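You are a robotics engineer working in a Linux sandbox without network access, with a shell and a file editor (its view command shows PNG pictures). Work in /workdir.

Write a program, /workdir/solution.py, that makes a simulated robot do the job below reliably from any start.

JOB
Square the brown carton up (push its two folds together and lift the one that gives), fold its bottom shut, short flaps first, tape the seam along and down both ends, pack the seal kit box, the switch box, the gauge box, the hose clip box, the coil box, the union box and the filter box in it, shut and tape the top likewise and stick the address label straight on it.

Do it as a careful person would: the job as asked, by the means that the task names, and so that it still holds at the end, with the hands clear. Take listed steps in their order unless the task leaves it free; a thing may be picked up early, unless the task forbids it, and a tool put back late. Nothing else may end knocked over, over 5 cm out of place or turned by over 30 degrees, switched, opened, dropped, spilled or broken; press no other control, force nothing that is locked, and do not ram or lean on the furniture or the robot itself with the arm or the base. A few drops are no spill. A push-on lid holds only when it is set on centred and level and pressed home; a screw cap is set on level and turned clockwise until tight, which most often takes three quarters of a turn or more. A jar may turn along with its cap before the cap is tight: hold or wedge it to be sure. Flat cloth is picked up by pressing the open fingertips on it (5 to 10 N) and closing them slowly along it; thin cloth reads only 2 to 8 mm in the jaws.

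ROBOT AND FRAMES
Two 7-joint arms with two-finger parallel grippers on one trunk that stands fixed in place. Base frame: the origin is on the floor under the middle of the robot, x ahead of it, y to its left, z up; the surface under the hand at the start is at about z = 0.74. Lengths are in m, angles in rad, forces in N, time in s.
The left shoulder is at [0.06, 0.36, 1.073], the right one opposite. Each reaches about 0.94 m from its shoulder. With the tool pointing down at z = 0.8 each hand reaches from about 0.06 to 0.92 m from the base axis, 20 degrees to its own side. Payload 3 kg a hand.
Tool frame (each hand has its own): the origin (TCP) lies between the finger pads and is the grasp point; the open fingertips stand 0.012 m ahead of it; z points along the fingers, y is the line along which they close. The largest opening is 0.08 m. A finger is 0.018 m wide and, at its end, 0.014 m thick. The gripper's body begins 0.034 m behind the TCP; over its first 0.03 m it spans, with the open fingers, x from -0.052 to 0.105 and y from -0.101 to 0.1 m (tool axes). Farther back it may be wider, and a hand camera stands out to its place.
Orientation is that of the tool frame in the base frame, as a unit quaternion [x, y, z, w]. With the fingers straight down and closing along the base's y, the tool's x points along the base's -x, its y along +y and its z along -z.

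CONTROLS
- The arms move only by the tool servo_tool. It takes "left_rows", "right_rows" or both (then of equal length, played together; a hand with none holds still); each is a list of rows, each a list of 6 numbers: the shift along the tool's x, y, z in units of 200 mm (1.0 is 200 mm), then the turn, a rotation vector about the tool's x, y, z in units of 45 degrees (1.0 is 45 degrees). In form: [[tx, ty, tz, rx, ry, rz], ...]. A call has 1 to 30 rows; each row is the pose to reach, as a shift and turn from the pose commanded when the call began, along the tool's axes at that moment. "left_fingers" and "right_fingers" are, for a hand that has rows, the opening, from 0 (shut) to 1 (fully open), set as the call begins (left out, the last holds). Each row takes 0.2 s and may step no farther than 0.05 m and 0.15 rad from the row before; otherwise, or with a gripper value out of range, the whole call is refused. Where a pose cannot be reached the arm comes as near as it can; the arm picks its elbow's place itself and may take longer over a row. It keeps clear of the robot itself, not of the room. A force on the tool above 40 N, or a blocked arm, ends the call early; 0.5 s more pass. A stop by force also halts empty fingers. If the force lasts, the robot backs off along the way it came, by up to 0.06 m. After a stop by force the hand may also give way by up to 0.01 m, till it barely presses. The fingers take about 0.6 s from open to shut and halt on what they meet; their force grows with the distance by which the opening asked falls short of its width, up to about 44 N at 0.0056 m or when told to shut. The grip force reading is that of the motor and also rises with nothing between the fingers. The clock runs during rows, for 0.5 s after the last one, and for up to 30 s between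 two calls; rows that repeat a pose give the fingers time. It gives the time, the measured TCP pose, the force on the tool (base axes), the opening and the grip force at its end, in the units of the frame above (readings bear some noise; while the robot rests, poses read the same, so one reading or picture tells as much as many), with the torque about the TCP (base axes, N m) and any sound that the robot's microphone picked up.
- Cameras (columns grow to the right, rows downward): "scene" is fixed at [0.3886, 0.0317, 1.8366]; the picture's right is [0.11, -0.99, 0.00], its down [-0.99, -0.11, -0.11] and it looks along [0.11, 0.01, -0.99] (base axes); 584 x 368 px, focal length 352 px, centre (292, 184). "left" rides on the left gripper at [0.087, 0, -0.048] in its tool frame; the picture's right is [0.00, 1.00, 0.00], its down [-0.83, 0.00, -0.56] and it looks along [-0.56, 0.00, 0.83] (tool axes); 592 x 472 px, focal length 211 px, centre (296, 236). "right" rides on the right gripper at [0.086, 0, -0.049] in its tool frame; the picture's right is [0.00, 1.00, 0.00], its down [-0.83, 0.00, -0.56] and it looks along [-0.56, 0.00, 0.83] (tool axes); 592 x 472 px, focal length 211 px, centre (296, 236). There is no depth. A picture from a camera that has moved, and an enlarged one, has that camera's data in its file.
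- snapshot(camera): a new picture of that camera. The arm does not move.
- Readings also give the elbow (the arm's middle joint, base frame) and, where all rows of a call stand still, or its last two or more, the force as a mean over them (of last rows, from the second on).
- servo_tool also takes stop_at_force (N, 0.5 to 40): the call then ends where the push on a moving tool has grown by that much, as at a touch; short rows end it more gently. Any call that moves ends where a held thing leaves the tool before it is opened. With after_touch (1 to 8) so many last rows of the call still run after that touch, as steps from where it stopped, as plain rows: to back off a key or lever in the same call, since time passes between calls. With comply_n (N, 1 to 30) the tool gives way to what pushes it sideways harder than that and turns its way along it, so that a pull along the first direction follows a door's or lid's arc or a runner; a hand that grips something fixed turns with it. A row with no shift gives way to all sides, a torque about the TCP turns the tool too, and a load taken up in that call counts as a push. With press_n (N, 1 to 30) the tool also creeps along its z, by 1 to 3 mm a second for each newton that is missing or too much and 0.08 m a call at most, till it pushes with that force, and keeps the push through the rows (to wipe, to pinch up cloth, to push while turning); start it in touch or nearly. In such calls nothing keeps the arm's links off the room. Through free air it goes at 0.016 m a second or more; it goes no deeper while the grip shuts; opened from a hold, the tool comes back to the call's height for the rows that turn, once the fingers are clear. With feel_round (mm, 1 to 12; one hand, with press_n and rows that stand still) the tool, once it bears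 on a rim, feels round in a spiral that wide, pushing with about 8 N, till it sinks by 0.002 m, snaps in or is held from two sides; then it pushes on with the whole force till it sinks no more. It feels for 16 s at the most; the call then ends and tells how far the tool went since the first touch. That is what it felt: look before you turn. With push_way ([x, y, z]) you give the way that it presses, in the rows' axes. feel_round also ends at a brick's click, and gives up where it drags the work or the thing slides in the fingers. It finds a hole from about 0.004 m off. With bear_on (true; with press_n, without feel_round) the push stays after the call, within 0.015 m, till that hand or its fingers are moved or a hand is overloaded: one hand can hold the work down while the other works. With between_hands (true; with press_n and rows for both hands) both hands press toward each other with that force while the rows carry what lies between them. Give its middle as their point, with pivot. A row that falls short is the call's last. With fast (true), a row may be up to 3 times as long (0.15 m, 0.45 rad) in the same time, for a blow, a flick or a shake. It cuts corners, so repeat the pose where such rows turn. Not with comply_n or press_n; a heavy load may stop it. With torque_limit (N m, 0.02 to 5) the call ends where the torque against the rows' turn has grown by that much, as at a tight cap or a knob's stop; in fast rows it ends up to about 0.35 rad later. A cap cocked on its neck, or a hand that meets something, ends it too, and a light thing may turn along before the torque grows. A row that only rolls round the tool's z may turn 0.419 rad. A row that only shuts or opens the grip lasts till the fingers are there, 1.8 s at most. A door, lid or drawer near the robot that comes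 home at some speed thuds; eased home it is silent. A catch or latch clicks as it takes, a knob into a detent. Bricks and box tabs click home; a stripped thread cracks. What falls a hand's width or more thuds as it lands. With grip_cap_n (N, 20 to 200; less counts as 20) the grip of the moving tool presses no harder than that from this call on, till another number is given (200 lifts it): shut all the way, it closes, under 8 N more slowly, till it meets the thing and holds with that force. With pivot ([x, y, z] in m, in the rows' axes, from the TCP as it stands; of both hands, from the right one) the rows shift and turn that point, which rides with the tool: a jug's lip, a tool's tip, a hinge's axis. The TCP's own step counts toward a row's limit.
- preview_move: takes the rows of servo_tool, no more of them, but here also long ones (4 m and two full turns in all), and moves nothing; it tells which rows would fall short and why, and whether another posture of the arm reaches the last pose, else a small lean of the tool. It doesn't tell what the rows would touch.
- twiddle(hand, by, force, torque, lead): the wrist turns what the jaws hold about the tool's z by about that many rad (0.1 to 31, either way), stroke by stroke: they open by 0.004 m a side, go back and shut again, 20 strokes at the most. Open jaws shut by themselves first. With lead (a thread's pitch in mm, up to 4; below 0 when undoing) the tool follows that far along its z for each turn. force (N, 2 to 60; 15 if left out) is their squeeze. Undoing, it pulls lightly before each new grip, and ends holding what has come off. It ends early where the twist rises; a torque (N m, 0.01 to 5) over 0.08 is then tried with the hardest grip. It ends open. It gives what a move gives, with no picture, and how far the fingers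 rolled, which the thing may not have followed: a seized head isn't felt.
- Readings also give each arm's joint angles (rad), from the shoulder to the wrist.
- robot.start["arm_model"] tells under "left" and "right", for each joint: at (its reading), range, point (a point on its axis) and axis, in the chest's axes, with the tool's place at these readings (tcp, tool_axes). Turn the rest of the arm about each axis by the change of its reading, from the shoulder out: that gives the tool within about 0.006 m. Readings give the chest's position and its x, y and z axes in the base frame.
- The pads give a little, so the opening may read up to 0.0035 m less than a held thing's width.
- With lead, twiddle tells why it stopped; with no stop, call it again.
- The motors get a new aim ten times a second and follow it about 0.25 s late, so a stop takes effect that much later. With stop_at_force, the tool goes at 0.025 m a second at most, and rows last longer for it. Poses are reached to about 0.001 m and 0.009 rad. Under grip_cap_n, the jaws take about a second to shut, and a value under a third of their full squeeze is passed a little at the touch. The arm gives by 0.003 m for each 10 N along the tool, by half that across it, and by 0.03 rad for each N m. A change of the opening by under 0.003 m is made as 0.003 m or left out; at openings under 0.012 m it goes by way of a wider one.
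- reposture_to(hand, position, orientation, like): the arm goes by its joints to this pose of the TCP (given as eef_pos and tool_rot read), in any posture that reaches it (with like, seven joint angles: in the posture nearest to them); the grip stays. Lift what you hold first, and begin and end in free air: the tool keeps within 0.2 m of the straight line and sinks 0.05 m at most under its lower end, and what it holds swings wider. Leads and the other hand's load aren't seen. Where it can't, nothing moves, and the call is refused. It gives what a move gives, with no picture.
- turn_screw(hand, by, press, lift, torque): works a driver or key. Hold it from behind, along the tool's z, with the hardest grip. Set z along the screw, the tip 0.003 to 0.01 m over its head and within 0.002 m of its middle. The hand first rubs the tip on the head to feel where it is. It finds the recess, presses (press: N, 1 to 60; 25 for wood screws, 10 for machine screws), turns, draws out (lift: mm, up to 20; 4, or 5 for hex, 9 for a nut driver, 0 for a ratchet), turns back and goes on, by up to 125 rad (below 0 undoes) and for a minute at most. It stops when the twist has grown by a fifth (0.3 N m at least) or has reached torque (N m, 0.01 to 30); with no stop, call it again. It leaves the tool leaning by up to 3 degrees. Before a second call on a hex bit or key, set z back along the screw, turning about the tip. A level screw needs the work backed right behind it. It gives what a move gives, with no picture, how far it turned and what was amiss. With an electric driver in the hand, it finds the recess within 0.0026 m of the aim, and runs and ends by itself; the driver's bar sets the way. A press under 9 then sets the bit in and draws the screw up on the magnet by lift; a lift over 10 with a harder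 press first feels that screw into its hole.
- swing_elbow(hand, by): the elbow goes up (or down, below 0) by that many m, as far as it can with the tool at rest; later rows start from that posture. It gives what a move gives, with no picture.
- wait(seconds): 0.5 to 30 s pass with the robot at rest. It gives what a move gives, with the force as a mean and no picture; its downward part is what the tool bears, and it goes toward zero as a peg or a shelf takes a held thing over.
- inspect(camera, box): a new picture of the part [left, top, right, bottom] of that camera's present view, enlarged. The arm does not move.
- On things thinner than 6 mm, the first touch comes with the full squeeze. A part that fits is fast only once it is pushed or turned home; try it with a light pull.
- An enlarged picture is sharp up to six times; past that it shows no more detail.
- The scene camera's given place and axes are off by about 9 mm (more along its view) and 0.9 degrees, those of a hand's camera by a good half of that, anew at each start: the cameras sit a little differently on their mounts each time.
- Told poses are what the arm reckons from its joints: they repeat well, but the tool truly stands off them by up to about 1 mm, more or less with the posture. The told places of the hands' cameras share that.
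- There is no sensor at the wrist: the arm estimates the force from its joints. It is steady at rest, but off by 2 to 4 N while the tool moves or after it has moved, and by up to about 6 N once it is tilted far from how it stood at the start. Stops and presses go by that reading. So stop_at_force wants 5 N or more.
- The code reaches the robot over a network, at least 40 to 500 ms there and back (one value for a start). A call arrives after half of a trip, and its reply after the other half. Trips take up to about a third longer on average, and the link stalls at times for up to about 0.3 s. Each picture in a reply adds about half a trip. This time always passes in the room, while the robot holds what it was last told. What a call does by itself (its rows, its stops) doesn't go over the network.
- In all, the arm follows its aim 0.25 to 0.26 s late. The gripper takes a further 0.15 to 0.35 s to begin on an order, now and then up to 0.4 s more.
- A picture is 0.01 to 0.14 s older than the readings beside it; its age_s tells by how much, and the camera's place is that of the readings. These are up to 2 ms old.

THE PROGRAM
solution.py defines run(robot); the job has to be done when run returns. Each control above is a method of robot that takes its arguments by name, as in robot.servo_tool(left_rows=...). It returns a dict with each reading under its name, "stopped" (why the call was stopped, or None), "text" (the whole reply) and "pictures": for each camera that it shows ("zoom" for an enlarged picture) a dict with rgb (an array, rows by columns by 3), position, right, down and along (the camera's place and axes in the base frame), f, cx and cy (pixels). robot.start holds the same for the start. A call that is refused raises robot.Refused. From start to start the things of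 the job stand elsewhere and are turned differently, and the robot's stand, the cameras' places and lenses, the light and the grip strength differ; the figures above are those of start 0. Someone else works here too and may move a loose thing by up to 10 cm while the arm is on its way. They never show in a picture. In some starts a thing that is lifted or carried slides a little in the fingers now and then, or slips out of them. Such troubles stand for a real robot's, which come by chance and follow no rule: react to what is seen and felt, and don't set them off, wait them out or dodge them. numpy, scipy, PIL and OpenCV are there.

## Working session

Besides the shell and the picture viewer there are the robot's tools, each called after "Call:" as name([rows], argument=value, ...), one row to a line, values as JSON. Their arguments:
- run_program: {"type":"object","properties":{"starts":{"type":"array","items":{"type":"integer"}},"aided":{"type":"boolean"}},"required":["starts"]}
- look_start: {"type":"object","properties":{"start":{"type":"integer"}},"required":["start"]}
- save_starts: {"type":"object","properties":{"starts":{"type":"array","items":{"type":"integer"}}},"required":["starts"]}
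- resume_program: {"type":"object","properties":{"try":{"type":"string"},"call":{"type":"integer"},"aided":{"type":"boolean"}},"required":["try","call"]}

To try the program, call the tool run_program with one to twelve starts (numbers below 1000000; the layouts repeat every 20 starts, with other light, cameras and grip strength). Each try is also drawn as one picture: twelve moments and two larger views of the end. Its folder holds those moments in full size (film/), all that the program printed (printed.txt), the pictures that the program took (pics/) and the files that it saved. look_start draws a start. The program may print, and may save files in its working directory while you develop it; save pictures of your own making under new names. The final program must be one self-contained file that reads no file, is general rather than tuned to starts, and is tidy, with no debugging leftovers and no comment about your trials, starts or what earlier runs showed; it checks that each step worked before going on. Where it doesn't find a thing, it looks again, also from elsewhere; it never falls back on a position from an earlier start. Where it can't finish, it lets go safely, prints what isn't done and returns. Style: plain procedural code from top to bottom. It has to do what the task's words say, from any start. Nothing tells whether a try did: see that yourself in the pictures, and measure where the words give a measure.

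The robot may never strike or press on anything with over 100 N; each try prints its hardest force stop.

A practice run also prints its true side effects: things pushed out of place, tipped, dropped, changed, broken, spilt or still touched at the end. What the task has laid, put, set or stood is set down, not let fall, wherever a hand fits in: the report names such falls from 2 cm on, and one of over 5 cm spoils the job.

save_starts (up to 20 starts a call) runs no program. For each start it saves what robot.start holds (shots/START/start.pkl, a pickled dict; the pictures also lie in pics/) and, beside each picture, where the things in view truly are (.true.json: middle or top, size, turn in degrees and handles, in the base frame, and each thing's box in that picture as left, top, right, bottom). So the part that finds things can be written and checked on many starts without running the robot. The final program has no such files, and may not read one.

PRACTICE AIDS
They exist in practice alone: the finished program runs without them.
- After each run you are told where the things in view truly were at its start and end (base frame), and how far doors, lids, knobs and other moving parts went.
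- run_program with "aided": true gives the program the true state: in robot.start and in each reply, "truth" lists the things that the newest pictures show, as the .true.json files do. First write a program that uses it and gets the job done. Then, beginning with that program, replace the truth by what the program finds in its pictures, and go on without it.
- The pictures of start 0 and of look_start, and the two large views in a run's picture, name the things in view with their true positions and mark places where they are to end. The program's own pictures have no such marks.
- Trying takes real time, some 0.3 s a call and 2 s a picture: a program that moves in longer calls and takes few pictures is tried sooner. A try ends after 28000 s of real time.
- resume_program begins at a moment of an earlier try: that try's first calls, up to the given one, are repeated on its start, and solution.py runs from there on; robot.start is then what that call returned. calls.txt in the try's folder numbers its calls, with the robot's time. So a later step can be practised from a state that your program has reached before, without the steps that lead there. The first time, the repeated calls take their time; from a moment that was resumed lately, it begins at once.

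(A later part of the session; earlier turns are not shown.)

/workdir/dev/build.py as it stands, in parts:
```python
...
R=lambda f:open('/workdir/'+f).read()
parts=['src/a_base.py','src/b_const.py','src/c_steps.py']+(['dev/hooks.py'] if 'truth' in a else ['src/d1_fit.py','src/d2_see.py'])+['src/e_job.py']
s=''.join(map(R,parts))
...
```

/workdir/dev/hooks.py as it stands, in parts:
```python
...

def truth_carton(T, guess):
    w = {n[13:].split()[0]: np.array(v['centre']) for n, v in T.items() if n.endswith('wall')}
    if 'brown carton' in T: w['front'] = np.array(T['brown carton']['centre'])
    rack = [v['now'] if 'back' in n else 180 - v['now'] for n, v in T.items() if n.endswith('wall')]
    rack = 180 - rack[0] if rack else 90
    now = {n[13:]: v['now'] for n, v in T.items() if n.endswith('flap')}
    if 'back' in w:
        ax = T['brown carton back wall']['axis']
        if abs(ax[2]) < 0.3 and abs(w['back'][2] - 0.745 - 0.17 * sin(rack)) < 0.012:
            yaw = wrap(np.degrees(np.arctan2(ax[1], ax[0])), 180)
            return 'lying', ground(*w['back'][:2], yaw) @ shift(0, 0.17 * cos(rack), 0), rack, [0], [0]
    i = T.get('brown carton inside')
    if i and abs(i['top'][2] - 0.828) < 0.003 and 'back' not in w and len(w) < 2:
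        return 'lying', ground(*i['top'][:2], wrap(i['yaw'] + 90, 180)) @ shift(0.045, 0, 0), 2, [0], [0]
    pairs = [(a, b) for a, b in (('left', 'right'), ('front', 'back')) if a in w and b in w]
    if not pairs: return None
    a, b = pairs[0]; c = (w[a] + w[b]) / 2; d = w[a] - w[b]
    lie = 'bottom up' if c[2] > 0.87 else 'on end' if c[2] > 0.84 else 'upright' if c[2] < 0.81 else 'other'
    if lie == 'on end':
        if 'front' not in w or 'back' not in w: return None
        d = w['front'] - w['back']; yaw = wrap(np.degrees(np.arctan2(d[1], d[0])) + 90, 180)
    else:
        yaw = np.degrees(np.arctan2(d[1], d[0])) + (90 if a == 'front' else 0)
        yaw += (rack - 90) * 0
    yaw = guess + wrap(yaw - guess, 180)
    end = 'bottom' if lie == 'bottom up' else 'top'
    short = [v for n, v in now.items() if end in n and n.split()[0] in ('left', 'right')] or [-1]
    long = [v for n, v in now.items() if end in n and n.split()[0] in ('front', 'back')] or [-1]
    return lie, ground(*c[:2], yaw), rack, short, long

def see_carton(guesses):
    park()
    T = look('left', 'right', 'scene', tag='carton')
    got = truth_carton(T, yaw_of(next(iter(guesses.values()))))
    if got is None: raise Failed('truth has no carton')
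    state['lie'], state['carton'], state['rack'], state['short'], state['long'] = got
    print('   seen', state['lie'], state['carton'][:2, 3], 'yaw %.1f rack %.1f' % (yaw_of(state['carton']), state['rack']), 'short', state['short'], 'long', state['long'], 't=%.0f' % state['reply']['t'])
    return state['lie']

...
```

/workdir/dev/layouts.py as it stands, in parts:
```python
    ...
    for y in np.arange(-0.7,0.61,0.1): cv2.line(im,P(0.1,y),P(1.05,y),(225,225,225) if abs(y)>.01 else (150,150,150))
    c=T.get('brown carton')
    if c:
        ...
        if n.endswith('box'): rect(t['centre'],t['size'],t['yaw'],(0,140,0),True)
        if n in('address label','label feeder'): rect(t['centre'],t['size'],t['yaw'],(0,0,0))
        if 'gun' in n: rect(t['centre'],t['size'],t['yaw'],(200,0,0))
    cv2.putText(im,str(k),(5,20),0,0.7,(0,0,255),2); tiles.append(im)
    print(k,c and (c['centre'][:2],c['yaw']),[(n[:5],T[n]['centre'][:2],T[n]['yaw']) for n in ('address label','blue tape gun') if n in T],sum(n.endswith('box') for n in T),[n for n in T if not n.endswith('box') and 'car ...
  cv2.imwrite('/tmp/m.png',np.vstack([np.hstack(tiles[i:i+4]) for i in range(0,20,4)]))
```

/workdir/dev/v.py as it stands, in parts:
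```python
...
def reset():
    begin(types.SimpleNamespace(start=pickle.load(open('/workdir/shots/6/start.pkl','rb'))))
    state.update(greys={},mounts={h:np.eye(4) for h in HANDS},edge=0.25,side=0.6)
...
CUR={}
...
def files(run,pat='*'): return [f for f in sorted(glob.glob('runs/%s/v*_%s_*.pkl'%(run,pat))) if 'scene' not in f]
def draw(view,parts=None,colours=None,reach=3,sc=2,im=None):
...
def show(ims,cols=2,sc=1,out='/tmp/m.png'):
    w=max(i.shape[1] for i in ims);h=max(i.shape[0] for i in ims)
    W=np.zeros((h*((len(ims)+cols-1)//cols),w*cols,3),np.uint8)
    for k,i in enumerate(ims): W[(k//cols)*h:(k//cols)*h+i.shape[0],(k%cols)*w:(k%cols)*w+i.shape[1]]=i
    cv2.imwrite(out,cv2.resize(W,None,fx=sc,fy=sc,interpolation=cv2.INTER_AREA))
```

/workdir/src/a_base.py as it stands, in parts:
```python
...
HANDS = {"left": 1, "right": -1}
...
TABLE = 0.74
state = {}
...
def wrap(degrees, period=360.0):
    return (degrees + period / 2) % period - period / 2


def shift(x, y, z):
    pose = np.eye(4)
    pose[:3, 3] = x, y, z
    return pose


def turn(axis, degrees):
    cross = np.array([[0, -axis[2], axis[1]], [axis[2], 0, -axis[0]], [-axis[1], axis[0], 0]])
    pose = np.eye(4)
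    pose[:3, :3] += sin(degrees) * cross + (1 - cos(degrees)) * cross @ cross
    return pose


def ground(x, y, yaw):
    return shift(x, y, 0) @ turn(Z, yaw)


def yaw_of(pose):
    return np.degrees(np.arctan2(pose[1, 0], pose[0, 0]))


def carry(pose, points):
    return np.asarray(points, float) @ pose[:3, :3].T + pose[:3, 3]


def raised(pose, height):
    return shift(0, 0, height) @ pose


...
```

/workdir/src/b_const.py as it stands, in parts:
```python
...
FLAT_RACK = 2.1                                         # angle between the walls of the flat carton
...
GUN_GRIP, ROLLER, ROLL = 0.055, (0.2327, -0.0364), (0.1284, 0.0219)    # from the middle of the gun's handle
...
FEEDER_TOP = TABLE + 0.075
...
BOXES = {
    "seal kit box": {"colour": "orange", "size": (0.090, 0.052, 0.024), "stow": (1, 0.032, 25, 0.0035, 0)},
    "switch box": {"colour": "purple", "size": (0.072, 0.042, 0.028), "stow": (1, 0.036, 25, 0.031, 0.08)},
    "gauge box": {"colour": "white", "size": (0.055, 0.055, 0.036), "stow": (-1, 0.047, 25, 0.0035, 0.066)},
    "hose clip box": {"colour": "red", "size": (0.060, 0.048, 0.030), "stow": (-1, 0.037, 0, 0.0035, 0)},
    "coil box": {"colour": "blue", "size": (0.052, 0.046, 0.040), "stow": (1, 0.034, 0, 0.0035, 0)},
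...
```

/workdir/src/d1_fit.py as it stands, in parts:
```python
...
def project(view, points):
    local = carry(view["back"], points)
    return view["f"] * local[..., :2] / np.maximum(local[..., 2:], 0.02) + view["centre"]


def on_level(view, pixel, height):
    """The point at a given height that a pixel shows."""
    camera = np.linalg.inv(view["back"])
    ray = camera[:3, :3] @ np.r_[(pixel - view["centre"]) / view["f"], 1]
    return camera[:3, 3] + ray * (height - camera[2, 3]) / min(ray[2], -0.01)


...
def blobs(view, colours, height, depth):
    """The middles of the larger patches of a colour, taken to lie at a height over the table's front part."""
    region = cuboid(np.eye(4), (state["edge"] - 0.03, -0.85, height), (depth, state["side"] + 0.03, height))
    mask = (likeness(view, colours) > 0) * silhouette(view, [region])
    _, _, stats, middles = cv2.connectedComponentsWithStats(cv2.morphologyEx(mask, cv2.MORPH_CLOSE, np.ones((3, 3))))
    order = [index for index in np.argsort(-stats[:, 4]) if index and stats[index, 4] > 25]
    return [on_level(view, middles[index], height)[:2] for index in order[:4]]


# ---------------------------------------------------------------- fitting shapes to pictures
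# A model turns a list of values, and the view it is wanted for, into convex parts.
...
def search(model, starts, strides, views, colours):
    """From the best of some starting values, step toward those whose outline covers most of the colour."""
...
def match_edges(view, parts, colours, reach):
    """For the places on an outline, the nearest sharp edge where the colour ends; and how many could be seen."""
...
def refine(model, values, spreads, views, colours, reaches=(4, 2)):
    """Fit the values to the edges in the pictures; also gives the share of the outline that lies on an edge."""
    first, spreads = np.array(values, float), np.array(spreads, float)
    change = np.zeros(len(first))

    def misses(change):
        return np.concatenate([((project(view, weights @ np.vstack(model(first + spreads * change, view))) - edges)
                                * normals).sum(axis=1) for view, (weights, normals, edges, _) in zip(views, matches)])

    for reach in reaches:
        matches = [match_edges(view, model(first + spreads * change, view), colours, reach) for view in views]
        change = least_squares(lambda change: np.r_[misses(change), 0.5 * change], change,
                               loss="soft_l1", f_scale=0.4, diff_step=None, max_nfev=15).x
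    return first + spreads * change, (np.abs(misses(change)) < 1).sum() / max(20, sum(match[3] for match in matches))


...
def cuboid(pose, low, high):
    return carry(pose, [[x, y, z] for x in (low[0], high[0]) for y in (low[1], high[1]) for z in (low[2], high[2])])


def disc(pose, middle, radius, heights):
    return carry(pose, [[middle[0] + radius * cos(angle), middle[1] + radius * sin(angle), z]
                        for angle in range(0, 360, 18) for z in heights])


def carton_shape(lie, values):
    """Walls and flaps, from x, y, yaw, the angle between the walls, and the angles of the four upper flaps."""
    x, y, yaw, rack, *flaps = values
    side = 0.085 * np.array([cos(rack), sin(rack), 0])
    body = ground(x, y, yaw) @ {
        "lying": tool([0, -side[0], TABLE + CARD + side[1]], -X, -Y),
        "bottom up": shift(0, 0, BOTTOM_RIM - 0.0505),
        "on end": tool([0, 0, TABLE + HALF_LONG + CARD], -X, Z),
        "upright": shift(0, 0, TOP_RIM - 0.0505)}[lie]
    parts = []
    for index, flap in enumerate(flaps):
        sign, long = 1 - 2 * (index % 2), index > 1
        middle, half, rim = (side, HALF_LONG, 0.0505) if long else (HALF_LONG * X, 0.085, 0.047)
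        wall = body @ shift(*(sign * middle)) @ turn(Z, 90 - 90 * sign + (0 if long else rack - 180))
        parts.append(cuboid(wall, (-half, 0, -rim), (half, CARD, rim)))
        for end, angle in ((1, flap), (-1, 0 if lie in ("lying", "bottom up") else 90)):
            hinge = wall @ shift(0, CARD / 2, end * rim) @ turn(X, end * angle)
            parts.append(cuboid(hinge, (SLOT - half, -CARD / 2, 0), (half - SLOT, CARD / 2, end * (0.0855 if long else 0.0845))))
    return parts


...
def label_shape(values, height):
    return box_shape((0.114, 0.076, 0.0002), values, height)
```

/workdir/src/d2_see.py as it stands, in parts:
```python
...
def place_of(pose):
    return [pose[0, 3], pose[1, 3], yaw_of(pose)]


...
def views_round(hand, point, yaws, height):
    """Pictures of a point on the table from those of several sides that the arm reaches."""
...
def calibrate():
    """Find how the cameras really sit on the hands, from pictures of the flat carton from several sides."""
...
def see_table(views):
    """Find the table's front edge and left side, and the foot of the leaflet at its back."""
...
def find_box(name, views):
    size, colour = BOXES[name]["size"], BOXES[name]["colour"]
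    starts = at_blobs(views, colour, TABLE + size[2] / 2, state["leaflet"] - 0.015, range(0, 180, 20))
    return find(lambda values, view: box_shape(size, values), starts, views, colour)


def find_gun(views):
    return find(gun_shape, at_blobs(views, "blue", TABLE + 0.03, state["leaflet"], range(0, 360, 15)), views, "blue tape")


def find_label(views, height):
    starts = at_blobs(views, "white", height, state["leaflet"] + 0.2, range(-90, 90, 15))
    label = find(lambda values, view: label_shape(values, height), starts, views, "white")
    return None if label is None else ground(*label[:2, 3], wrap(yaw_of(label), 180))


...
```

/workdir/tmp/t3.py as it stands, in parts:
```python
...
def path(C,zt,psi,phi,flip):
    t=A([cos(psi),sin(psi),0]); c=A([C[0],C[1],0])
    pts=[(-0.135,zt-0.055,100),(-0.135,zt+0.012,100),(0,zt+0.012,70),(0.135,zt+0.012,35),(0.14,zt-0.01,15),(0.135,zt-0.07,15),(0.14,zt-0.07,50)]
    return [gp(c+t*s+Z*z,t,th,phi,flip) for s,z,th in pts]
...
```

View /tmp/m.png

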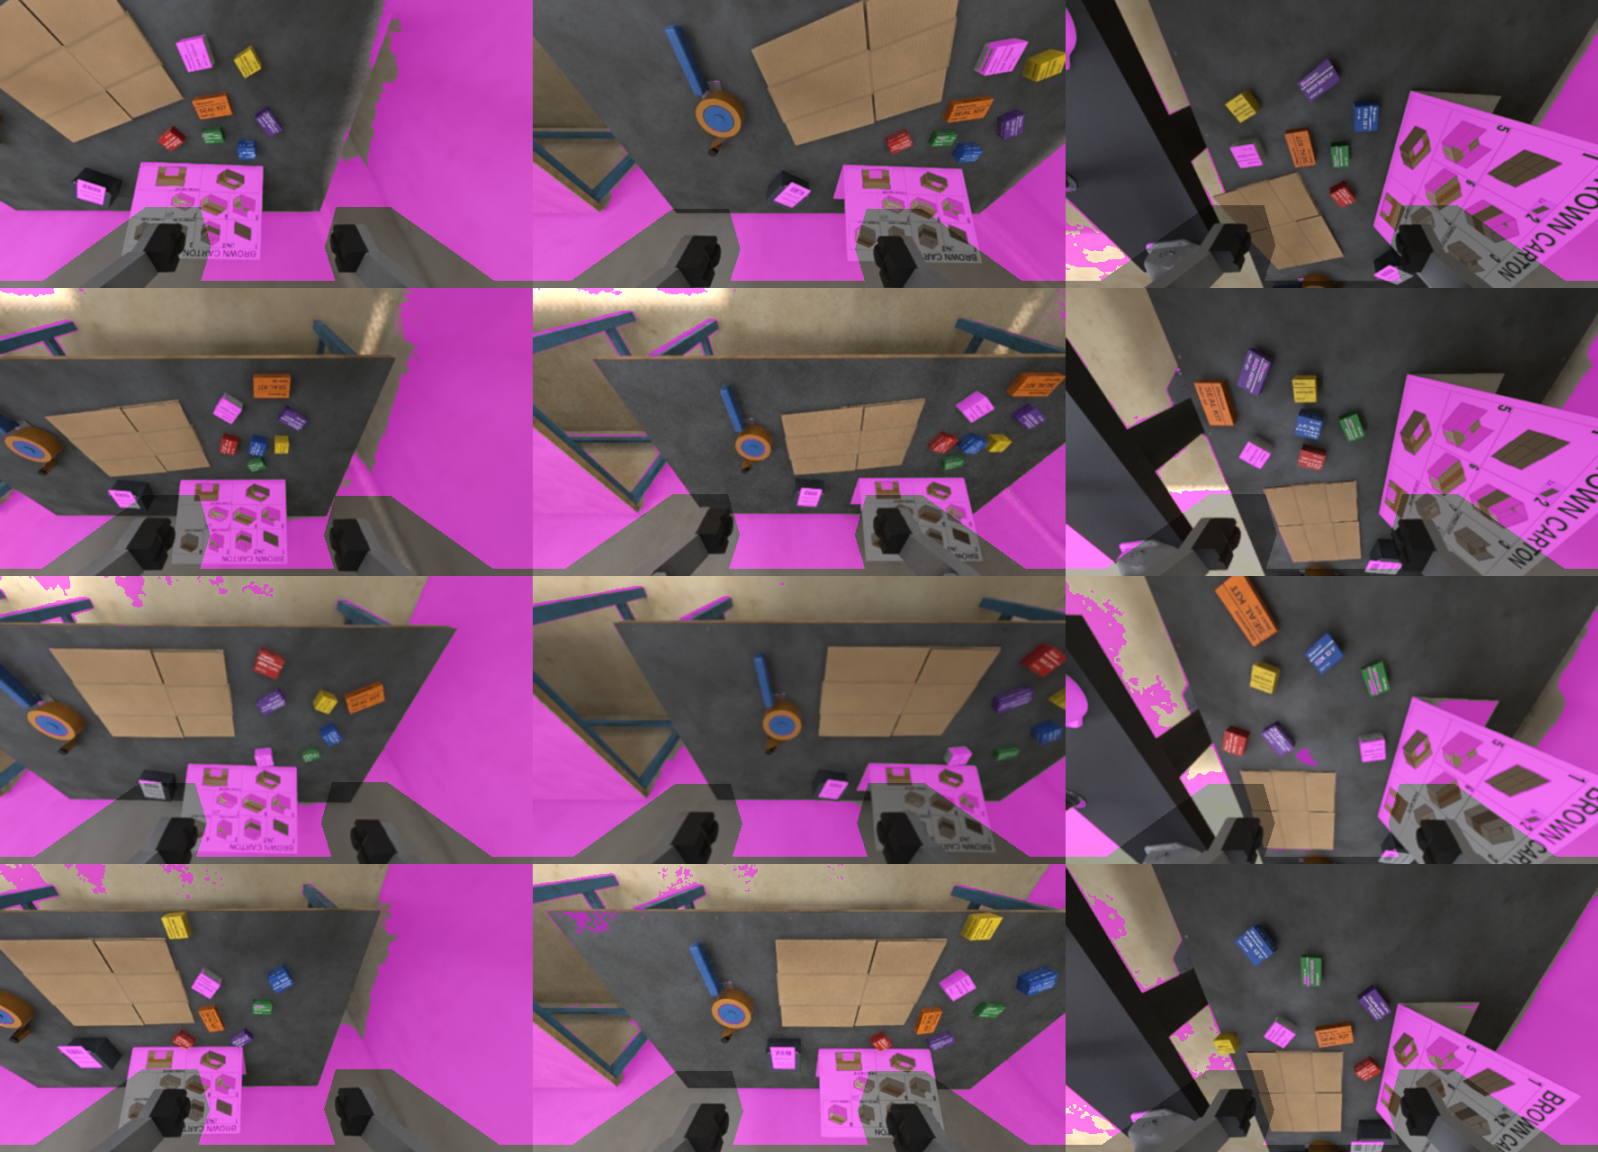

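```bash
cd /workdir; cat >> dev/v.py <<'EOF'
sys.path.insert(0,'/workdir/dev')
from layouts import things as layout_things
def replay(run):
    """make look() consume the logged pictures of a run in order"""
    global look,travel,views_round
    reset(); Q=files(run); seen=[]
    def lk(hand):
        f=Q.pop(0); v=load(f); assert v['hand']==hand,(f,hand); seen.append(v); return v
    def vr(hand,point,yaws,height):
        out=[]
        while Q and 'viewsround' in Q[0] and hand in Q[0] and len(out)<len(yaws): out.append(lk(hand))
        return out
    look=lk; travel=lambda *a,**k:None; views_round=vr
    return seen
_look=look
def load(f):
    CUR['d']=d=pickle.load(open(f,'rb')); v=_look(d['cam']); v['T']={t['name']:t for t in d['truth'] or []}; v['file']=f; v['d']=d; return v
EOF
cat > /tmp/ev.py <<'EOF'
exec(open('/workdir/dev/v.py').read())
if len(sys.argv)>1: exec(open(sys.argv[1]).read())
np.set_printoptions(precision=1,suppress=True,linewidth=190)
_refine=refine; SH=[]
def refine(*a,**k):
    r=_refine(*a,**k); SH.append(r[1]); return r
_find=find; BEST=[]
def find(*a,**k):
    SH.clear(); r=_find(*a,**{**k,'least':0}); BEST.append(sorted(SH+[0,0])[::-1][:2]); return r
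E=[];C=[]
for s in (20,22,27,29,30,32,34,37,39):
    seen=replay('070_start%d'%s); BEST.clear(); SH.clear(); t=time.time(); calibrate(); q=SH[0]
    left,right=look('left'),look('right'); see_table([left,right]); lefts=[left]+views_round('left',0,(0,),0)
    T=layout_things(s%20)
    for w in seen: T.update(w['T'])
    def err(p,c,yaw,per): return np.array([99,99,99.]) if p is None else np.r_[1000*(p[:2,3]-c[:2]),wrap(yaw_of(p)-yaw,per)]
    ce=err(state['carton'],T['brown carton']['centre'],T['brown carton']['yaw'],90); C.append(ce)
    be=np.array([err(find_box(n,lefts),T[n]['centre'],T[n]['yaw'],90) for n in BOXES]); E.append(be)
    g=T.get('blue tape gun'); gp=find_gun([right]); l=T['address label']
    print(s,'q %.2f'%q,'carton',ce,'mount',*[1000*state['mounts'][h][:3,3] for h in HANDS],'box max',np.abs(be).max(0),'mean',be.mean(0),'gun',err(gp,g['handles'][0],g['yaw'],360) if g else None,'label',err(find_label([right],FEEDER_TOP),l['centre'],l['yaw'],90),'%.0fs'%(time.time()-t))
    print('     shares',' '.join('%.2f/%.2f'%tuple(b) for b in BEST))
E=np.vstack(E); E=E[E[:,0]<20]; print('box rms',np.sqrt((E**2).mean(0)),'carton rms',np.sqrt((np.array(C)**2).mean(0)))
EOF
python3 /tmp/ev.py
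```

```text
20 q 0.93 carton [-0.3  0.8  0.1] mount [ 1.3  3.4 -1.1] [-3.   3.4  2.5] box max [1.5 1.2 0.8] mean [0.9 0.1 0.2] gun [3.6 1.4 1.8] label [-3.   0.5  0.4] 4s
     shares 0.99/0.10 0.82/0.00 0.63/0.38 0.95/0.00 0.87/0.39 0.69/0.00 0.73/0.00 0.82/0.37 0.97/0.31
22 q 0.95 carton [ 0.2  0.6 -0. ] mount [ 5.7 -1.  -1.2] [-1.7  8.3  1.3] box max [1.5 2.9 2.9] mean [-0.4  0.6  0.3] gun [2.5 1.9 1.3] label [-4.1  1.2  0.1] 4s
     shares 0.81/0.00 0.79/0.00 0.64/0.38 0.92/0.00 0.86/0.25 0.87/0.00 0.93/0.00 0.82/0.19 1.00/0.19
27 q 0.96 carton [0.3 0.7 0. ] mount [1.7 3.7 3.8] [-1.3  0.6  3.2] box max [0.7 2.9 1.4] mean [-0.4  1.5  0.4] gun [3.9 1.7 1.5] label [-4.7  0.3  0.1] 4s
     shares 0.73/0.00 0.80/0.00 0.81/0.42 0.86/0.00 0.81/0.46 0.67/0.00 0.96/0.00 0.67/0.14 1.00/0.35
29 q 0.95 carton [-1.1 -0.6 -0.5] mount [-3.8 -1.9 -1.6] [ 6.4 -7.2 -1.1] box max [1.6 1.7 1. ] mean [-0.9 -0.8 -0.1] gun None label [-5.6  1.3  0.3] 4s
     shares 0.68/0.02 0.57/0.00 0.74/0.27 0.96/0.00 0.91/0.40 0.84/0.00 0.98/0.00 0.85/0.08 1.00/0.28
30 q 0.89 carton [-2.1  0.4  0.1] mount [ 5.1 -0.3 -2.7] [ 1.5 -1.6  2.1] box max [2.9 2.5 3.8] mean [-1.7 -1.3 -0.5] gun None label [ -34.8 -485.9   35.4] 3s
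     shares 0.76/0.00 0.78/0.00 0.53/0.30 0.92/0.00 0.78/0.00 0.77/0.00 0.98/0.00 0.84/0.15 0.31/0.16
32 q 0.98 carton [ 0.6  0.4 -0.2] mount [9.4 2.4 5. ] [-1.1  4.1 -5.6] box max [0.9 1.2 1. ] mean [-0.   0.1 -0.4] gun None label [164.4 -38.8   7.8] 3s
     shares 0.89/0.00 0.79/0.00 0.64/0.64 0.93/0.00 0.86/0.50 0.84/0.00 0.86/0.00 0.83/0.46 0.38/0.33
34 q 0.96 carton [0.3 1.3 0.5] mount [-2.6 -4.7  3.4] [0.3 0.9 6.6] box max [1.  2.4 0.4] mean [-0.3  1.5 -0.1] gun [3.3 2.  1.8] label [110.5 -68.5  12.3] 3s
     shares 0.92/0.00 0.64/0.00 0.63/0.63 0.93/0.00 0.80/0.17 0.88/0.00 0.93/0.00 0.64/0.23 0.32/0.16
37 q 0.94 carton [-1.1  0.1  0.2] mount [0.6 6.2 3.3] [-1.6  1.5 -1.8] box max [0.9 1.1 1.4] mean [-0.1 -0.5  0.3] gun [ 3.9 -0.8  2.6] label [-4.2  1.4  0.1] 3s
     shares 0.70/0.00 0.82/0.00 0.79/0.37 0.88/0.00 0.86/0.86 0.89/0.00 0.94/0.00 0.56/0.07 0.75/0.26
39 q 0.96 carton [ 0.8 -0.4 -0. ] mount [ 2.3  3.5 -1.9] [-5.2 -0.7  6.1] box max [1.2 1.  1.1] mean [ 0.5 -0.6 -0.3] gun None label [  7.3 324.5  -4.8] 3s
     shares 0.94/0.00 0.86/0.00 0.61/0.50 0.94/0.00 0.85/0.35 0.88/0.00 0.97/0.00 0.84/0.18 0.29/0.27
box rms [0.9 1.2 0.8] carton rms [0.9 0.7 0.3]
```

```bash
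cd /workdir; python3 - <<'EOF'
s=open('src/d1_fit.py').read()
old=s[s.index("    order = [index for index in np.argsort"):s.index("# ---------------------------------------------------------------- fitting shapes")]
new='''    found = []
    for index in np.argsort(-stats[:, 4]):
        point = on_level(view, middles[index], height)
        span = stats[index, 2:4].max() * carry(view["back"], point)[2] / view["f"]
        if index and stats[index, 4] > 25 and 0.015 < span < 0.22:
            found.append(point[:2])
    return found[:8]


'''
s=s.replace(old,new); open('src/d1_fit.py','w').write(s)
EOF
cat >> dev/v.py <<'EOF'
def calibrated(run):
    """calibrate from a run's logged views; returns the mounts"""
    reset(); F=[f for f in files(run) if any(t in f for t in ('survey','calib','overview','viewsround'))]
    F=[f for f in F if int(os.path.basename(f)[1:4])<=22]
    V=[load(f) for f in F]
    def mount(v): return shift(*v[:3])@turn(X,v[3])@turn(Y,v[4])@turn(Z,v[5])
    flat=lambda v,w=None:carton_shape('lying',[*v[:3],FLAT_RACK,0,0,0,0])
    def model(v,w):
        m=mount(v[3:9] if w['hand']=='left' else v[9:15]); return carry(np.linalg.inv(m@w['back'])@w['back'],flat(v))
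    p=search(flat,[[x,y,a] for x in(.4,.5,.6,.7) for y in(-.2,-.1,0,.1) for a in(-25,0,25)],(.03,.03,8),V[:2],'card')
    v,q=refine(model,[*p]+[0]*12,[0.02,0.02,5]+2*([0.005]*3+[0.5]*3),V,'card',(10,5,2,2))
    state['mounts']={'left':mount(v[3:9]),'right':mount(v[9:])}; state['carton']=ground(*v[:3])
    see_table([load(f) for f in F[:2]])
EOF
cat > /tmp/a.py <<'EOF'
exec(open('/workdir/dev/v.py').read())
calibrated('065_start6')
V=[load(f) for f in files('065_start6','gun')[:2]+files('065_start6','neargun')[:2]+files('065_start6','calib')[3:]]
V=[w for w in V if 'blue tape gun' in w['T']]
for w in V: print(w['file'],w['T']['blue tape gun'])
def model(p,w):
    g=w['T']['blue tape gun']; gun=raised(ground(*g['handles'][0][:2],g['yaw']),TABLE)
    return [cuboid(gun,(p[0],p[2]-p[3],0.029-p[4]),(p[1],p[2]+p[3],0.029+p[4])),disc(gun,p[5:7],p[7],(0.029-p[8],0.029+p[8]))]
p0=[-0.063,0.07,0,0.011,0.013,*ROLL,0.055,0.024]
p,q=refine(model,p0,[0.005]*9,V,'blue tape',(6,4,2,2)); print(p,q)
ims=[draw(w,model(p,w),'blue tape',4)[0:760,250:950] for w in (V[0],V[2])]
L=[load(f) for f in files('068_start6','label')+files('068_start6','nearlabel')]
for w in L:
    for h in (0.815,0.816,0.818):
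        v,q=refine(lambda v,w:label_shape(v,h),[0.79,-0.3,0],(.005,.005,5),[w],'white',(8,4,2)); print(h,v,q)
    ims.append(draw(w,label_shape([0.79,-0.3,0],0.815),'white',8)[0:760,250:950])
show(ims,4,0.6)
EOF
python3 /tmp/a.py
```

```text
runs/065_start6/v097_gun_right.pkl {'name': 'blue tape gun', 'centre': [0.579, -0.452, 0.769], 'size': [0.307, 0.125, 0.058], 'yaw': 5.0, 'tilt': 0, 'foot_top_z': [0.74, 0.798], 'handles': [[0.487, -0.477, 0.769]]}
runs/065_start6/v382_gun_right.pkl {'name': 'blue tape gun', 'centre': [0.58, -0.452, 0.769], 'size': [0.307, 0.125, 0.058], 'yaw': 5.0, 'tilt': 0, 'foot_top_z': [0.74, 0.798], 'handles': [[0.488, -0.478, 0.769]]}
runs/065_start6/v099_neargun_right.pkl {'name': 'blue tape gun', 'centre': [0.579, -0.452, 0.769], 'size': [0.307, 0.125, 0.058], 'yaw': 5.0, 'tilt': 0, 'foot_top_z': [0.74, 0.798], 'handles': [[0.487, -0.477, 0.769]]}
runs/065_start6/v384_neargun_right.pkl {'name': 'blue tape gun', 'centre': [0.58, -0.452, 0.769], 'size': [0.307, 0.125, 0.058], 'yaw': 5.0, 'tilt': 0, 'foot_top_z': [0.74, 0.798], 'handles': [[0.488, -0.478, 0.769]]}
[-0.0582  0.0669 -0.0011  0.0102  0.0231  0.131   0.0252  0.0546  0.0233] 0.7839416058394161
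0.815 [ 0.7903 -0.3021 -0.3208] 0.9759036144578314
0.816 [ 0.7898 -0.3021 -0.312 ] 0.9759036144578314
0.818 [ 0.7886 -0.3021 -0.2699] 0.9761904761904762
0.815 [ 0.7891 -0.2997 -0.4448] 0.9830508474576272
0.816 [ 0.7886 -0.3002 -0.442 ] 0.9831932773109243
0.818 [ 0.7876 -0.3012 -0.5067] 0.9747899159663865
```

View /tmp/m.png

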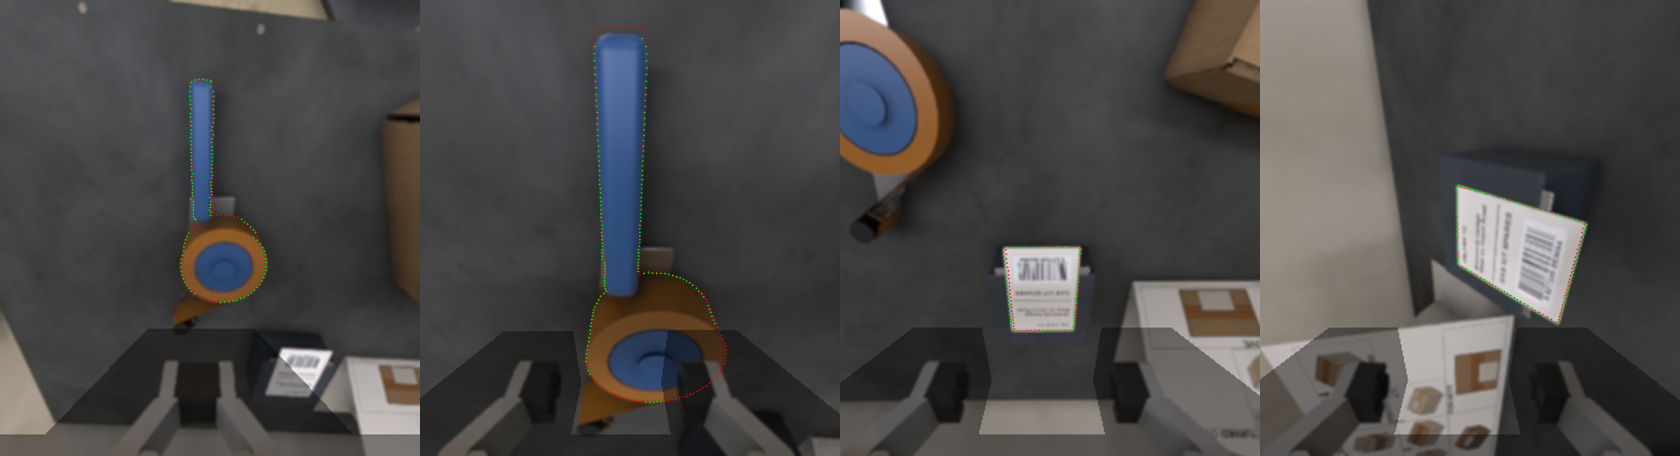

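```bash
cd /workdir; cat > /tmp/a.py <<'EOF'
exec(open('/workdir/dev/v.py').read())
calibrated('065_start6')
V=[load(f) for f in files('065_start6','gun')[:2]+files('065_start6','neargun')[:2]+files('065_start6','calib')+files('065_start6','carton')[1:8:2]]
def model(p,w):
    gun=raised(ground(0.4872,-0.4778,p[9]),TABLE+0.029); c=p[2]
    return [np.vstack([cuboid(gun,(p[0],-p[3],c-p[4]),(p[1],p[3],p[4]-c)),cuboid(gun,(p[0]+c,c-p[3],-p[4]),(p[1]-c,p[3]-c,p[4]))]),disc(gun,p[5:7],p[7],(-p[8],p[8]))]
p0=[-0.06,0.068,0.004,0.011,0.022,0.131,0.025,0.055,0.024,5]
p,q=refine(model,p0,[0.005]*9+[1],V,'blue tape',(6,4,2,2)); print(p,q)
EOF
python3 /tmp/a.py
cat >> src/d2_see.py <<'EOF'


def fit_carton(lie, places, views):
    """The carton's values in one lie that fit the pictures best, and the share of its outline that matches."""
    def model(values, view):
        return carton_shape(lie, values)

    racks = (FLAT_RACK, 45, 90, 130) if lie == "lying" else (90,)
    folds = [(0, 0, 0, 0)]
    if lie in ("bottom up", "upright"):
        folds += [(62, 62, 0, 0), (88, 88, 0, 0), (88, 88, 52, 52), (90, 90, 90, 90)]
    flaps = [float(len(folds) > 1)] * 4
    found = [search(model, [[*place, rack, *fold] for place in places], [0.02, 0.02, 6] + [0] * 5, views, "card")
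             for rack in racks for fold in folds]
    values = search(model, found, [0.005, 0.005, 2, 8 * (lie == "lying"), *(24 * np.array(flaps))], views, "card")
    return refine(model, values, [0.005, 0.005, 2, 2, *(1 + 5 * np.array(flaps))], views, "card", (5, 3, 2))
EOF
cat > /tmp/a.py <<'EOF'
exec(open('/workdir/dev/v.py').read())
src=open('dev/hooks.py').read(); exec(src[src.index('def truth_carton'):src.index('def see_carton')])
calibrated('065_start6')
F=files('065_start6','carton')+files('066_start6','carton')+files('068_start6','carton'); rng=np.random.default_rng(0)
np.set_printoptions(precision=1,suppress=True,linewidth=190)
for a,b in zip(F[::2],F[1::2]):
    V=[load(a),load(b)]; T={**V[0]['T'],**V[1]['T']}
    sc=glob.glob(os.path.dirname(b)+'/v%03d_carton_scene.pkl'%(V[1]['d']['n']+1)); T.update({t['name']:t for t in pickle.load(open(sc[0],'rb'))['truth']})
    g=truth_carton(T,0)
    if not g: print(a,'no truth'); continue
    t=time.time(); v,q=fit_carton(g[0],[np.array(place_of(g[1]))+rng.normal(0,1,3)*[0.02,0.02,6]],V)
    print(a[5:8],V[0]['d']['n'],g[0],'q %.2f'%q,'err',np.r_[1000*(v[:2]-g[1][:2,3]),wrap(v[2]-yaw_of(g[1]),180)],'rack %.1f/%.1f'%(v[3],g[2]),v[4:],g[3],g[4],'%.1fs'%(time.time()-t))
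EOF
python3 /tmp/a.py
```

```text
[-0.0589 -0.0356  0.0007  0.0116  0.0145  0.1297  0.025   0.0539  0.0243  5.122 ] 0.6111111111111112
065 37 lying q 0.73 err [-0.3 -1.7 -0.6] rack 88.6/88.6 [-0.4 -0.6  1.8 -3.3] [0] [0] 0.6s
065 52 bottom up q 0.75 err [ 0.9 -2.9 -0.4] rack 90.0/89.4 [ 2.1 -1.5 -0.1 -3.5] [-0.0, 0.0] [0.1, 0.0] 0.6s
065 64 bottom up q 0.73 err [ 1.4 -1.7 -0.8] rack 89.3/89.2 [ 58.9 110.2   0.7  -3.1] [60.6, 61.6] [0.1, 0.0] 0.8s
065 76 bottom up q 0.77 err [ 0.5 -2.7 -0.7] rack 90.4/90.1 [100.5  46.    0.2  -0.4] [61.5, 60.5] [0.1, 0.0] 0.7s
065 93 bottom up q 0.76 err [ 0.5 -3.   0.8] rack 88.8/88.5 [104.7 102.9  51.4  54.2] [89.5, 90.4] [51.8, 51.4] 0.9s
065 125 bottom up q 0.81 err [ 1.3 -2.2  0.8] rack 88.6/88.5 [116.3 138.   88.2 147.2] [90.0, 90.4] [90.3, 90.1] 0.7s
065 140 bottom up q 0.84 err [ 0.3 -1.7  0.7] rack 88.4/88.5 [ 85.9  90.   87.  127.2] [90.0, 90.3] [90.2, 90.1] 0.7s
065 155 on end q 0.52 err [ 0.3 -1.5 -1.3] rack 90.9/88.5 [ 4.7 -4.3 -0.8  0.1] [0.0] [0.4, 0.3] 0.4s
065 170 upright q 0.74 err [ 0.2 -1.4 -1.8] rack 91.6/88.6 [-1.   0.8 -0.   0.4] [0.1, 0.0] [0.3, 0.4] 0.6s
065 337 upright q 0.87 err [ 1.  -1.9 -1.9] rack 91.2/88.6 [-0.6 -1.1 -0.6 -1.2] [0.1, 0.0] [0.0, 0.4] 0.6s
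065 349 upright q 0.91 err [ 1.3 -1.6 -0.6] rack 91.3/88.6 [101.4 118.    0.1  -0.9] [64.3, 63.9] [0.0, 0.4] 0.6s
065 361 upright q 0.84 err [ 1.2 -1.8 -0.7] rack 91.2/88.6 [118.   88.    0.   -0.3] [64.2, 63.8] [0.0, -0.2] 0.6s
065 378 upright q 0.88 err [ 1.1 -2.4 -1.8] rack 91.7/88.5 [136.   88.   51.6  53.2] [88.5, 88.5] [52.0, 52.9] 0.6s
065 397 upright q 0.87 err [ 1.  -1.7 -1.9] rack 91.8/88.5 [118.   88.   52.1  53.1] [88.5, 88.5] [52.5, 52.9] 0.7s
065 422 upright q 0.89 err [ 1.2 -1.3 -2. ] rack 91.7/88.6 [90.4 88.  52.3 52.8] [88.5, 88.5] [52.6, 52.8] 0.5s
065 435 upright q 0.88 err [ 1.4 -1.3 -1.9] rack 91.7/88.6 [94.5 88.  52.3 52.7] [88.5, 88.5] [52.6, 52.8] 0.7s
065 448 upright q 0.89 err [ 1.2 -1.6 -1.9] rack 91.6/88.6 [99.3 88.  52.5 52.9] [88.5, 88.5] [52.6, 52.8] 0.6s
066 412 upright q 0.85 err [ 1.3 -1.7 -1.7] rack 91.5/88.5 [ 95.6  90.  114.   89.7] [89.9, 89.9] [90.1, 90.1] 0.7s
066 427 upright q 0.84 err [ 1.1 -1.2 -0.4] rack 91.6/88.5 [ 86.1  90.   92.9 138. ] [89.8, 89.8] [90.1, 90.1] 0.6s
066 441 upright q 0.88 err [ 1.  -1.5 -1.8] rack 91.6/88.5 [ 93.8  90.   87.9 114. ] [89.8, 89.8] [90.1, 90.1] 0.7s
068 427 upright q 0.82 err [ 1.2 -1.  -1.7] rack 91.7/88.5 [ 91.7  90.  120.   86.2] [89.8, 89.8] [90.1, 90.1] 0.7s
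068 446 upright q 0.76 err [ 1.2 -1.5 -1.8] rack 91.7/88.6 [ 92.5  90.  138.   86.2] [89.7, 89.7] [90.0, 90.0] 0.6s
068 458 upright q 0.78 err [ 1.3 -1.4 -1.9] rack 91.7/88.6 [ 93.   90.  126.   86.2] [89.7, 89.7] [90.0, 90.0] 0.7s
```

```bash
cd /workdir; sed -i 's/turn(X, end \* angle)/turn(X, end * min(angle, 90))/' src/d1_fit.py; cat > /tmp/a.py <<'EOF'
exec(open('/workdir/dev/v.py').read())
calibrated('065_start6')
ims=[]
for n,lie,p in((155,'on end',[0.5,-0.148,0]),(52,'bottom up',[0.5,-0.148,90]),(170,'upright',[0.5,-0.148,-20])):
    V=[load(glob.glob('runs/065_start6/v%03d_*'%k)[0]) for k in(n,n+1)]
    v,q=fit_carton(lie,[p],V); print(v,q)
    for w in V:
        P=carton_shape(lie,v); W,nn,e,s=match_edges(w,P,'card',3); p=project(w,W@np.vstack(P)); r=((e-p)*nn).sum(1)
        im=draw(w,P,sc=2)
        for a,b,c in zip(p,nn,r): cv2.line(im,tuple((2*a+.5).astype(int)),tuple((2*a+.5+b*c*20).astype(int)),(0,255,0) if c>0 else (255,255,0),1)
        ims.append(im[140:720,:620] if w['hand']=='left' else im[140:720,-620:])
show(ims[0::2]+ims[1::2],3,0.85)
EOF
python3 /tmp/a.py
```

```text
[ 0.5018 -0.1485 -1.6242 91.009   4.7781 -4.336  -0.817   0.1135] 0.5119705340699816
[ 0.5014 -0.1498 89.8508 89.8925 -1.5538  2.2363 -3.4949 -0.1312] 0.7378435517970402
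[  0.5003  -0.1474 -21.3277  91.6391  -0.8647   0.7547   0.0323   1.6699] 0.726063829787234
```

View /tmp/m.png

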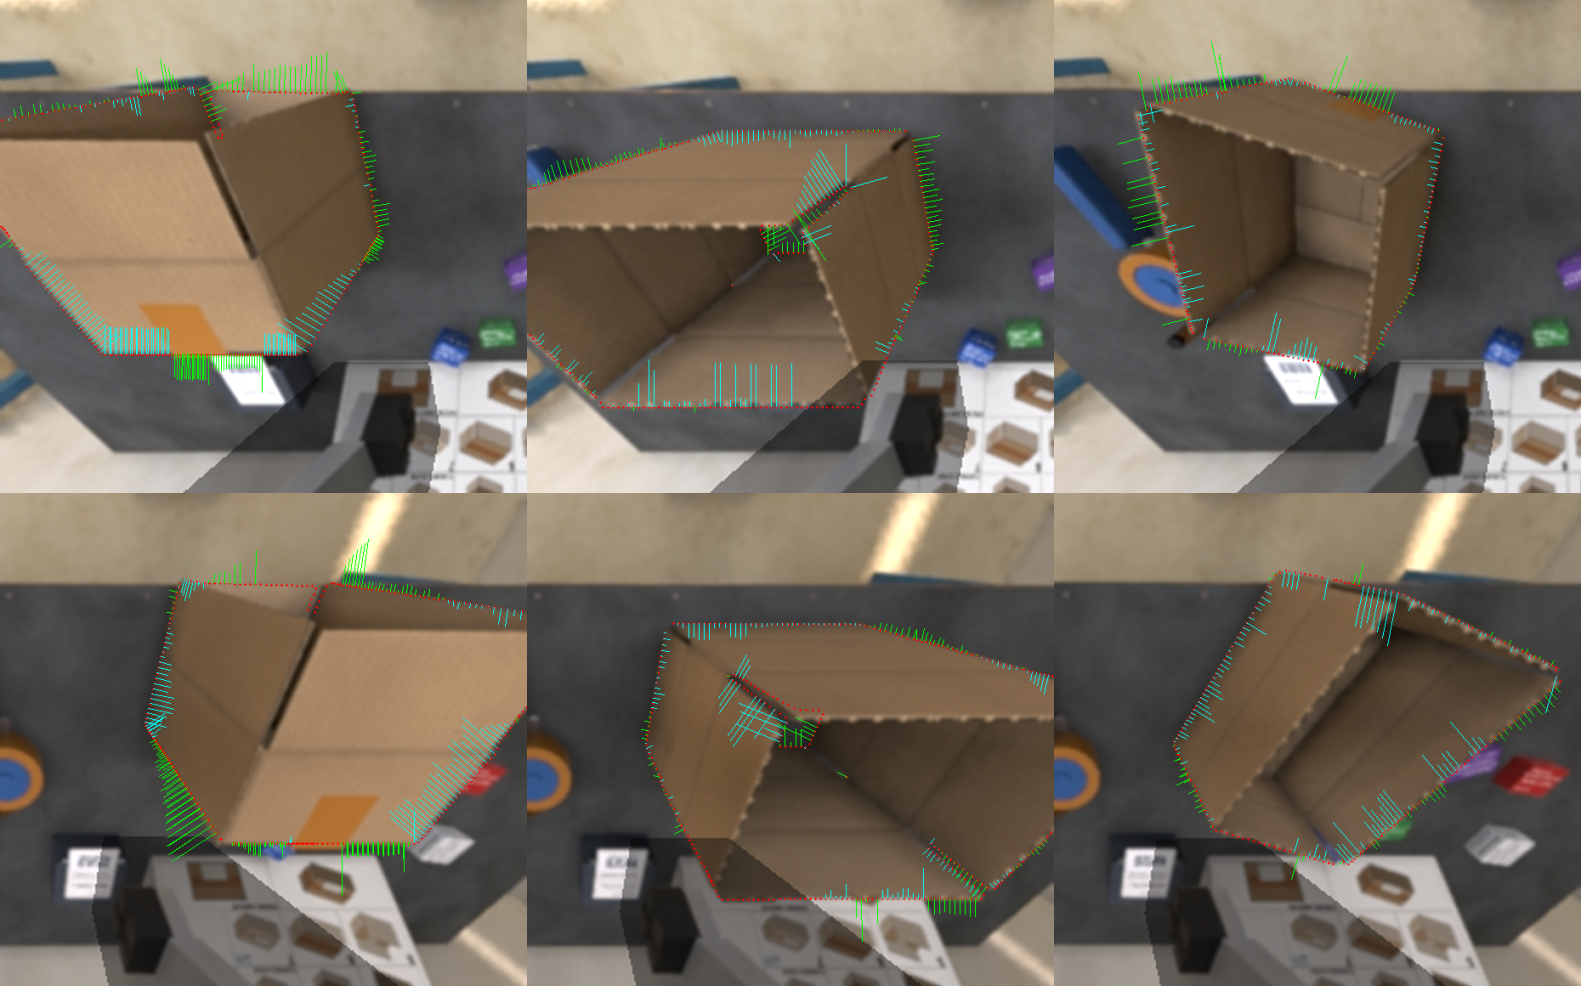

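```bash
cd /workdir; sed -i 's/"on end": tool(\[0, 0, TABLE + HALF_LONG + CARD\], -X, Z),/"on end": tool([0, 0, TABLE + HALF_LONG + CARD], -X, Z) @ turn(Z, 90 - rack),/; s/(np.abs(misses(change)) < 1).sum()/(np.abs(misses(change)) < 1.4).sum()/; s/ diff_step=None,//' src/d1_fit.py
cat > /tmp/a.py <<'EOF'
exec(open('/workdir/dev/v.py').read())
calibrated('065_start6')
V=[load(f) for f in files('065_start6','gun')[:2]+files('065_start6','neargun')[:2]+files('065_start6','calib')[3:]]
def model(p,w):
    gun=raised(ground(0.4872,-0.4778,p[9]),TABLE+0.029); c=p[2]
    return [np.vstack([cuboid(gun,(p[0],-p[3],c-p[4]),(p[1],p[3],p[4]-c)),cuboid(gun,(p[0]+c,c-p[3],-p[4]),(p[1]-c,p[3]-c,p[4]))]),disc(gun,p[5:7],p[7],(-p[8],p[8]))]
p0=[-0.06,0.068,0.004,0.011,0.02,0.131,0.025,0.055,0.024,5]
p,q=refine(model,p0,[0.003,0.0005,0.001,0.001,0.003,0.002,0.002,0.001,0.001,1],V,'blue tape',(4,3,2,2)); print(p,q)
show([draw(w,model(p,w),'blue tape',4)[0:760,250:950] for w in (V[0],V[2],V[5],V[6])],4,0.6)
EOF
python3 /tmp/a.py
```

```text
[-0.06    0.068   0.0041  0.0106  0.0195  0.1297  0.0261  0.0538  0.0244  4.5567] 0.3449564134495641
```

View /tmp/m.png

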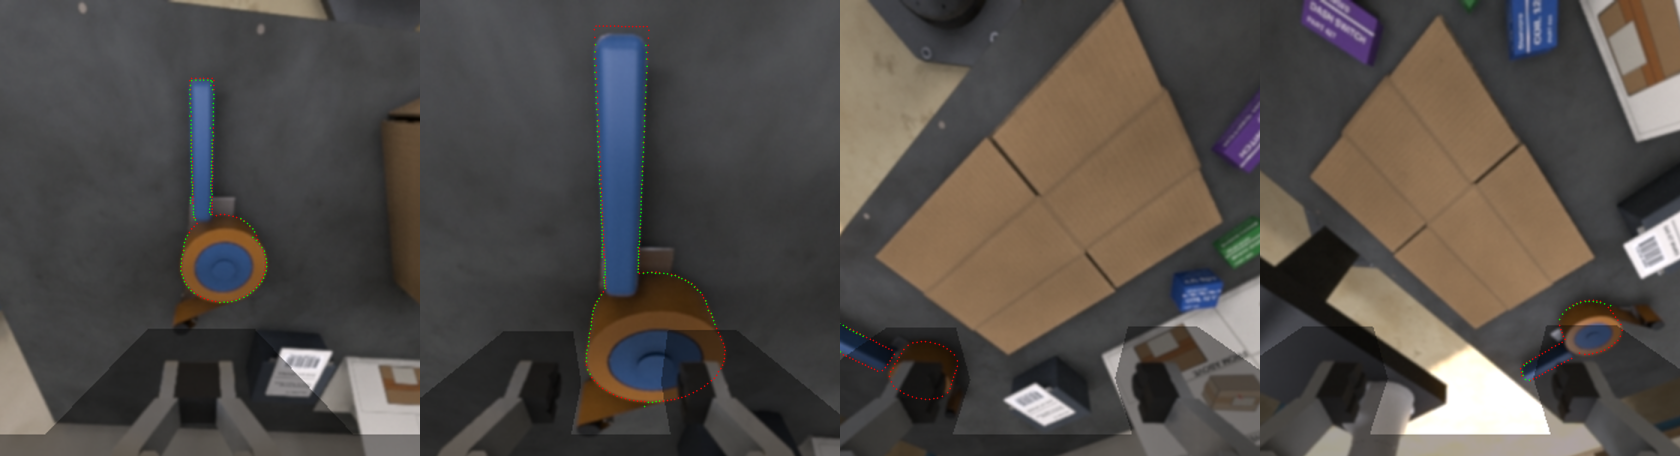

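```bash
cd /workdir; cat > /tmp/a.py <<'EOF'
exec(open('/workdir/dev/v.py').read())
calibrated('065_start6')
V=[load(f) for f in files('065_start6','gun')[:1]+files('065_start6','neargun')[:1]+files('065_start6','survey')+files('065_start6','carton')[1:4:2]]
def model(p,w):
    gun=raised(ground(0.487,-0.4775+p[2],p[9]),TABLE+0.029)
    return [cuboid(gun,(p[0],-p[3],-p[4]),(p[1],p[3],p[4])),disc(gun,p[5:7],p[7],(-p[8],p[8]))]
for h in (0.012,0.02):
    p0=[-0.058,0.068,0,0.011,h,0.131,0.025,0.055,0.024,5]
    p,q=refine(model,p0,[0.005,0.0002,0.002,0.001,0.005,0.002,0.002,0.001,0.001,1],V,'blue tape',(10,6,4,3,2,2)); print(p,q)
show([draw(w,model(p,w),'blue tape',3,sc=3)[0:1000,600:1200] for w in V[:2]],4,0.8)
EOF
python3 /tmp/a.py
```

```text
[-0.0578  0.068  -0.0007  0.0109  0.0146  0.1301  0.0268  0.0541  0.024   4.4871] 0.7889763779527559
[-0.0578  0.068  -0.0007  0.0108  0.0148  0.1301  0.0268  0.0542  0.024   4.4878] 0.7917981072555205
```

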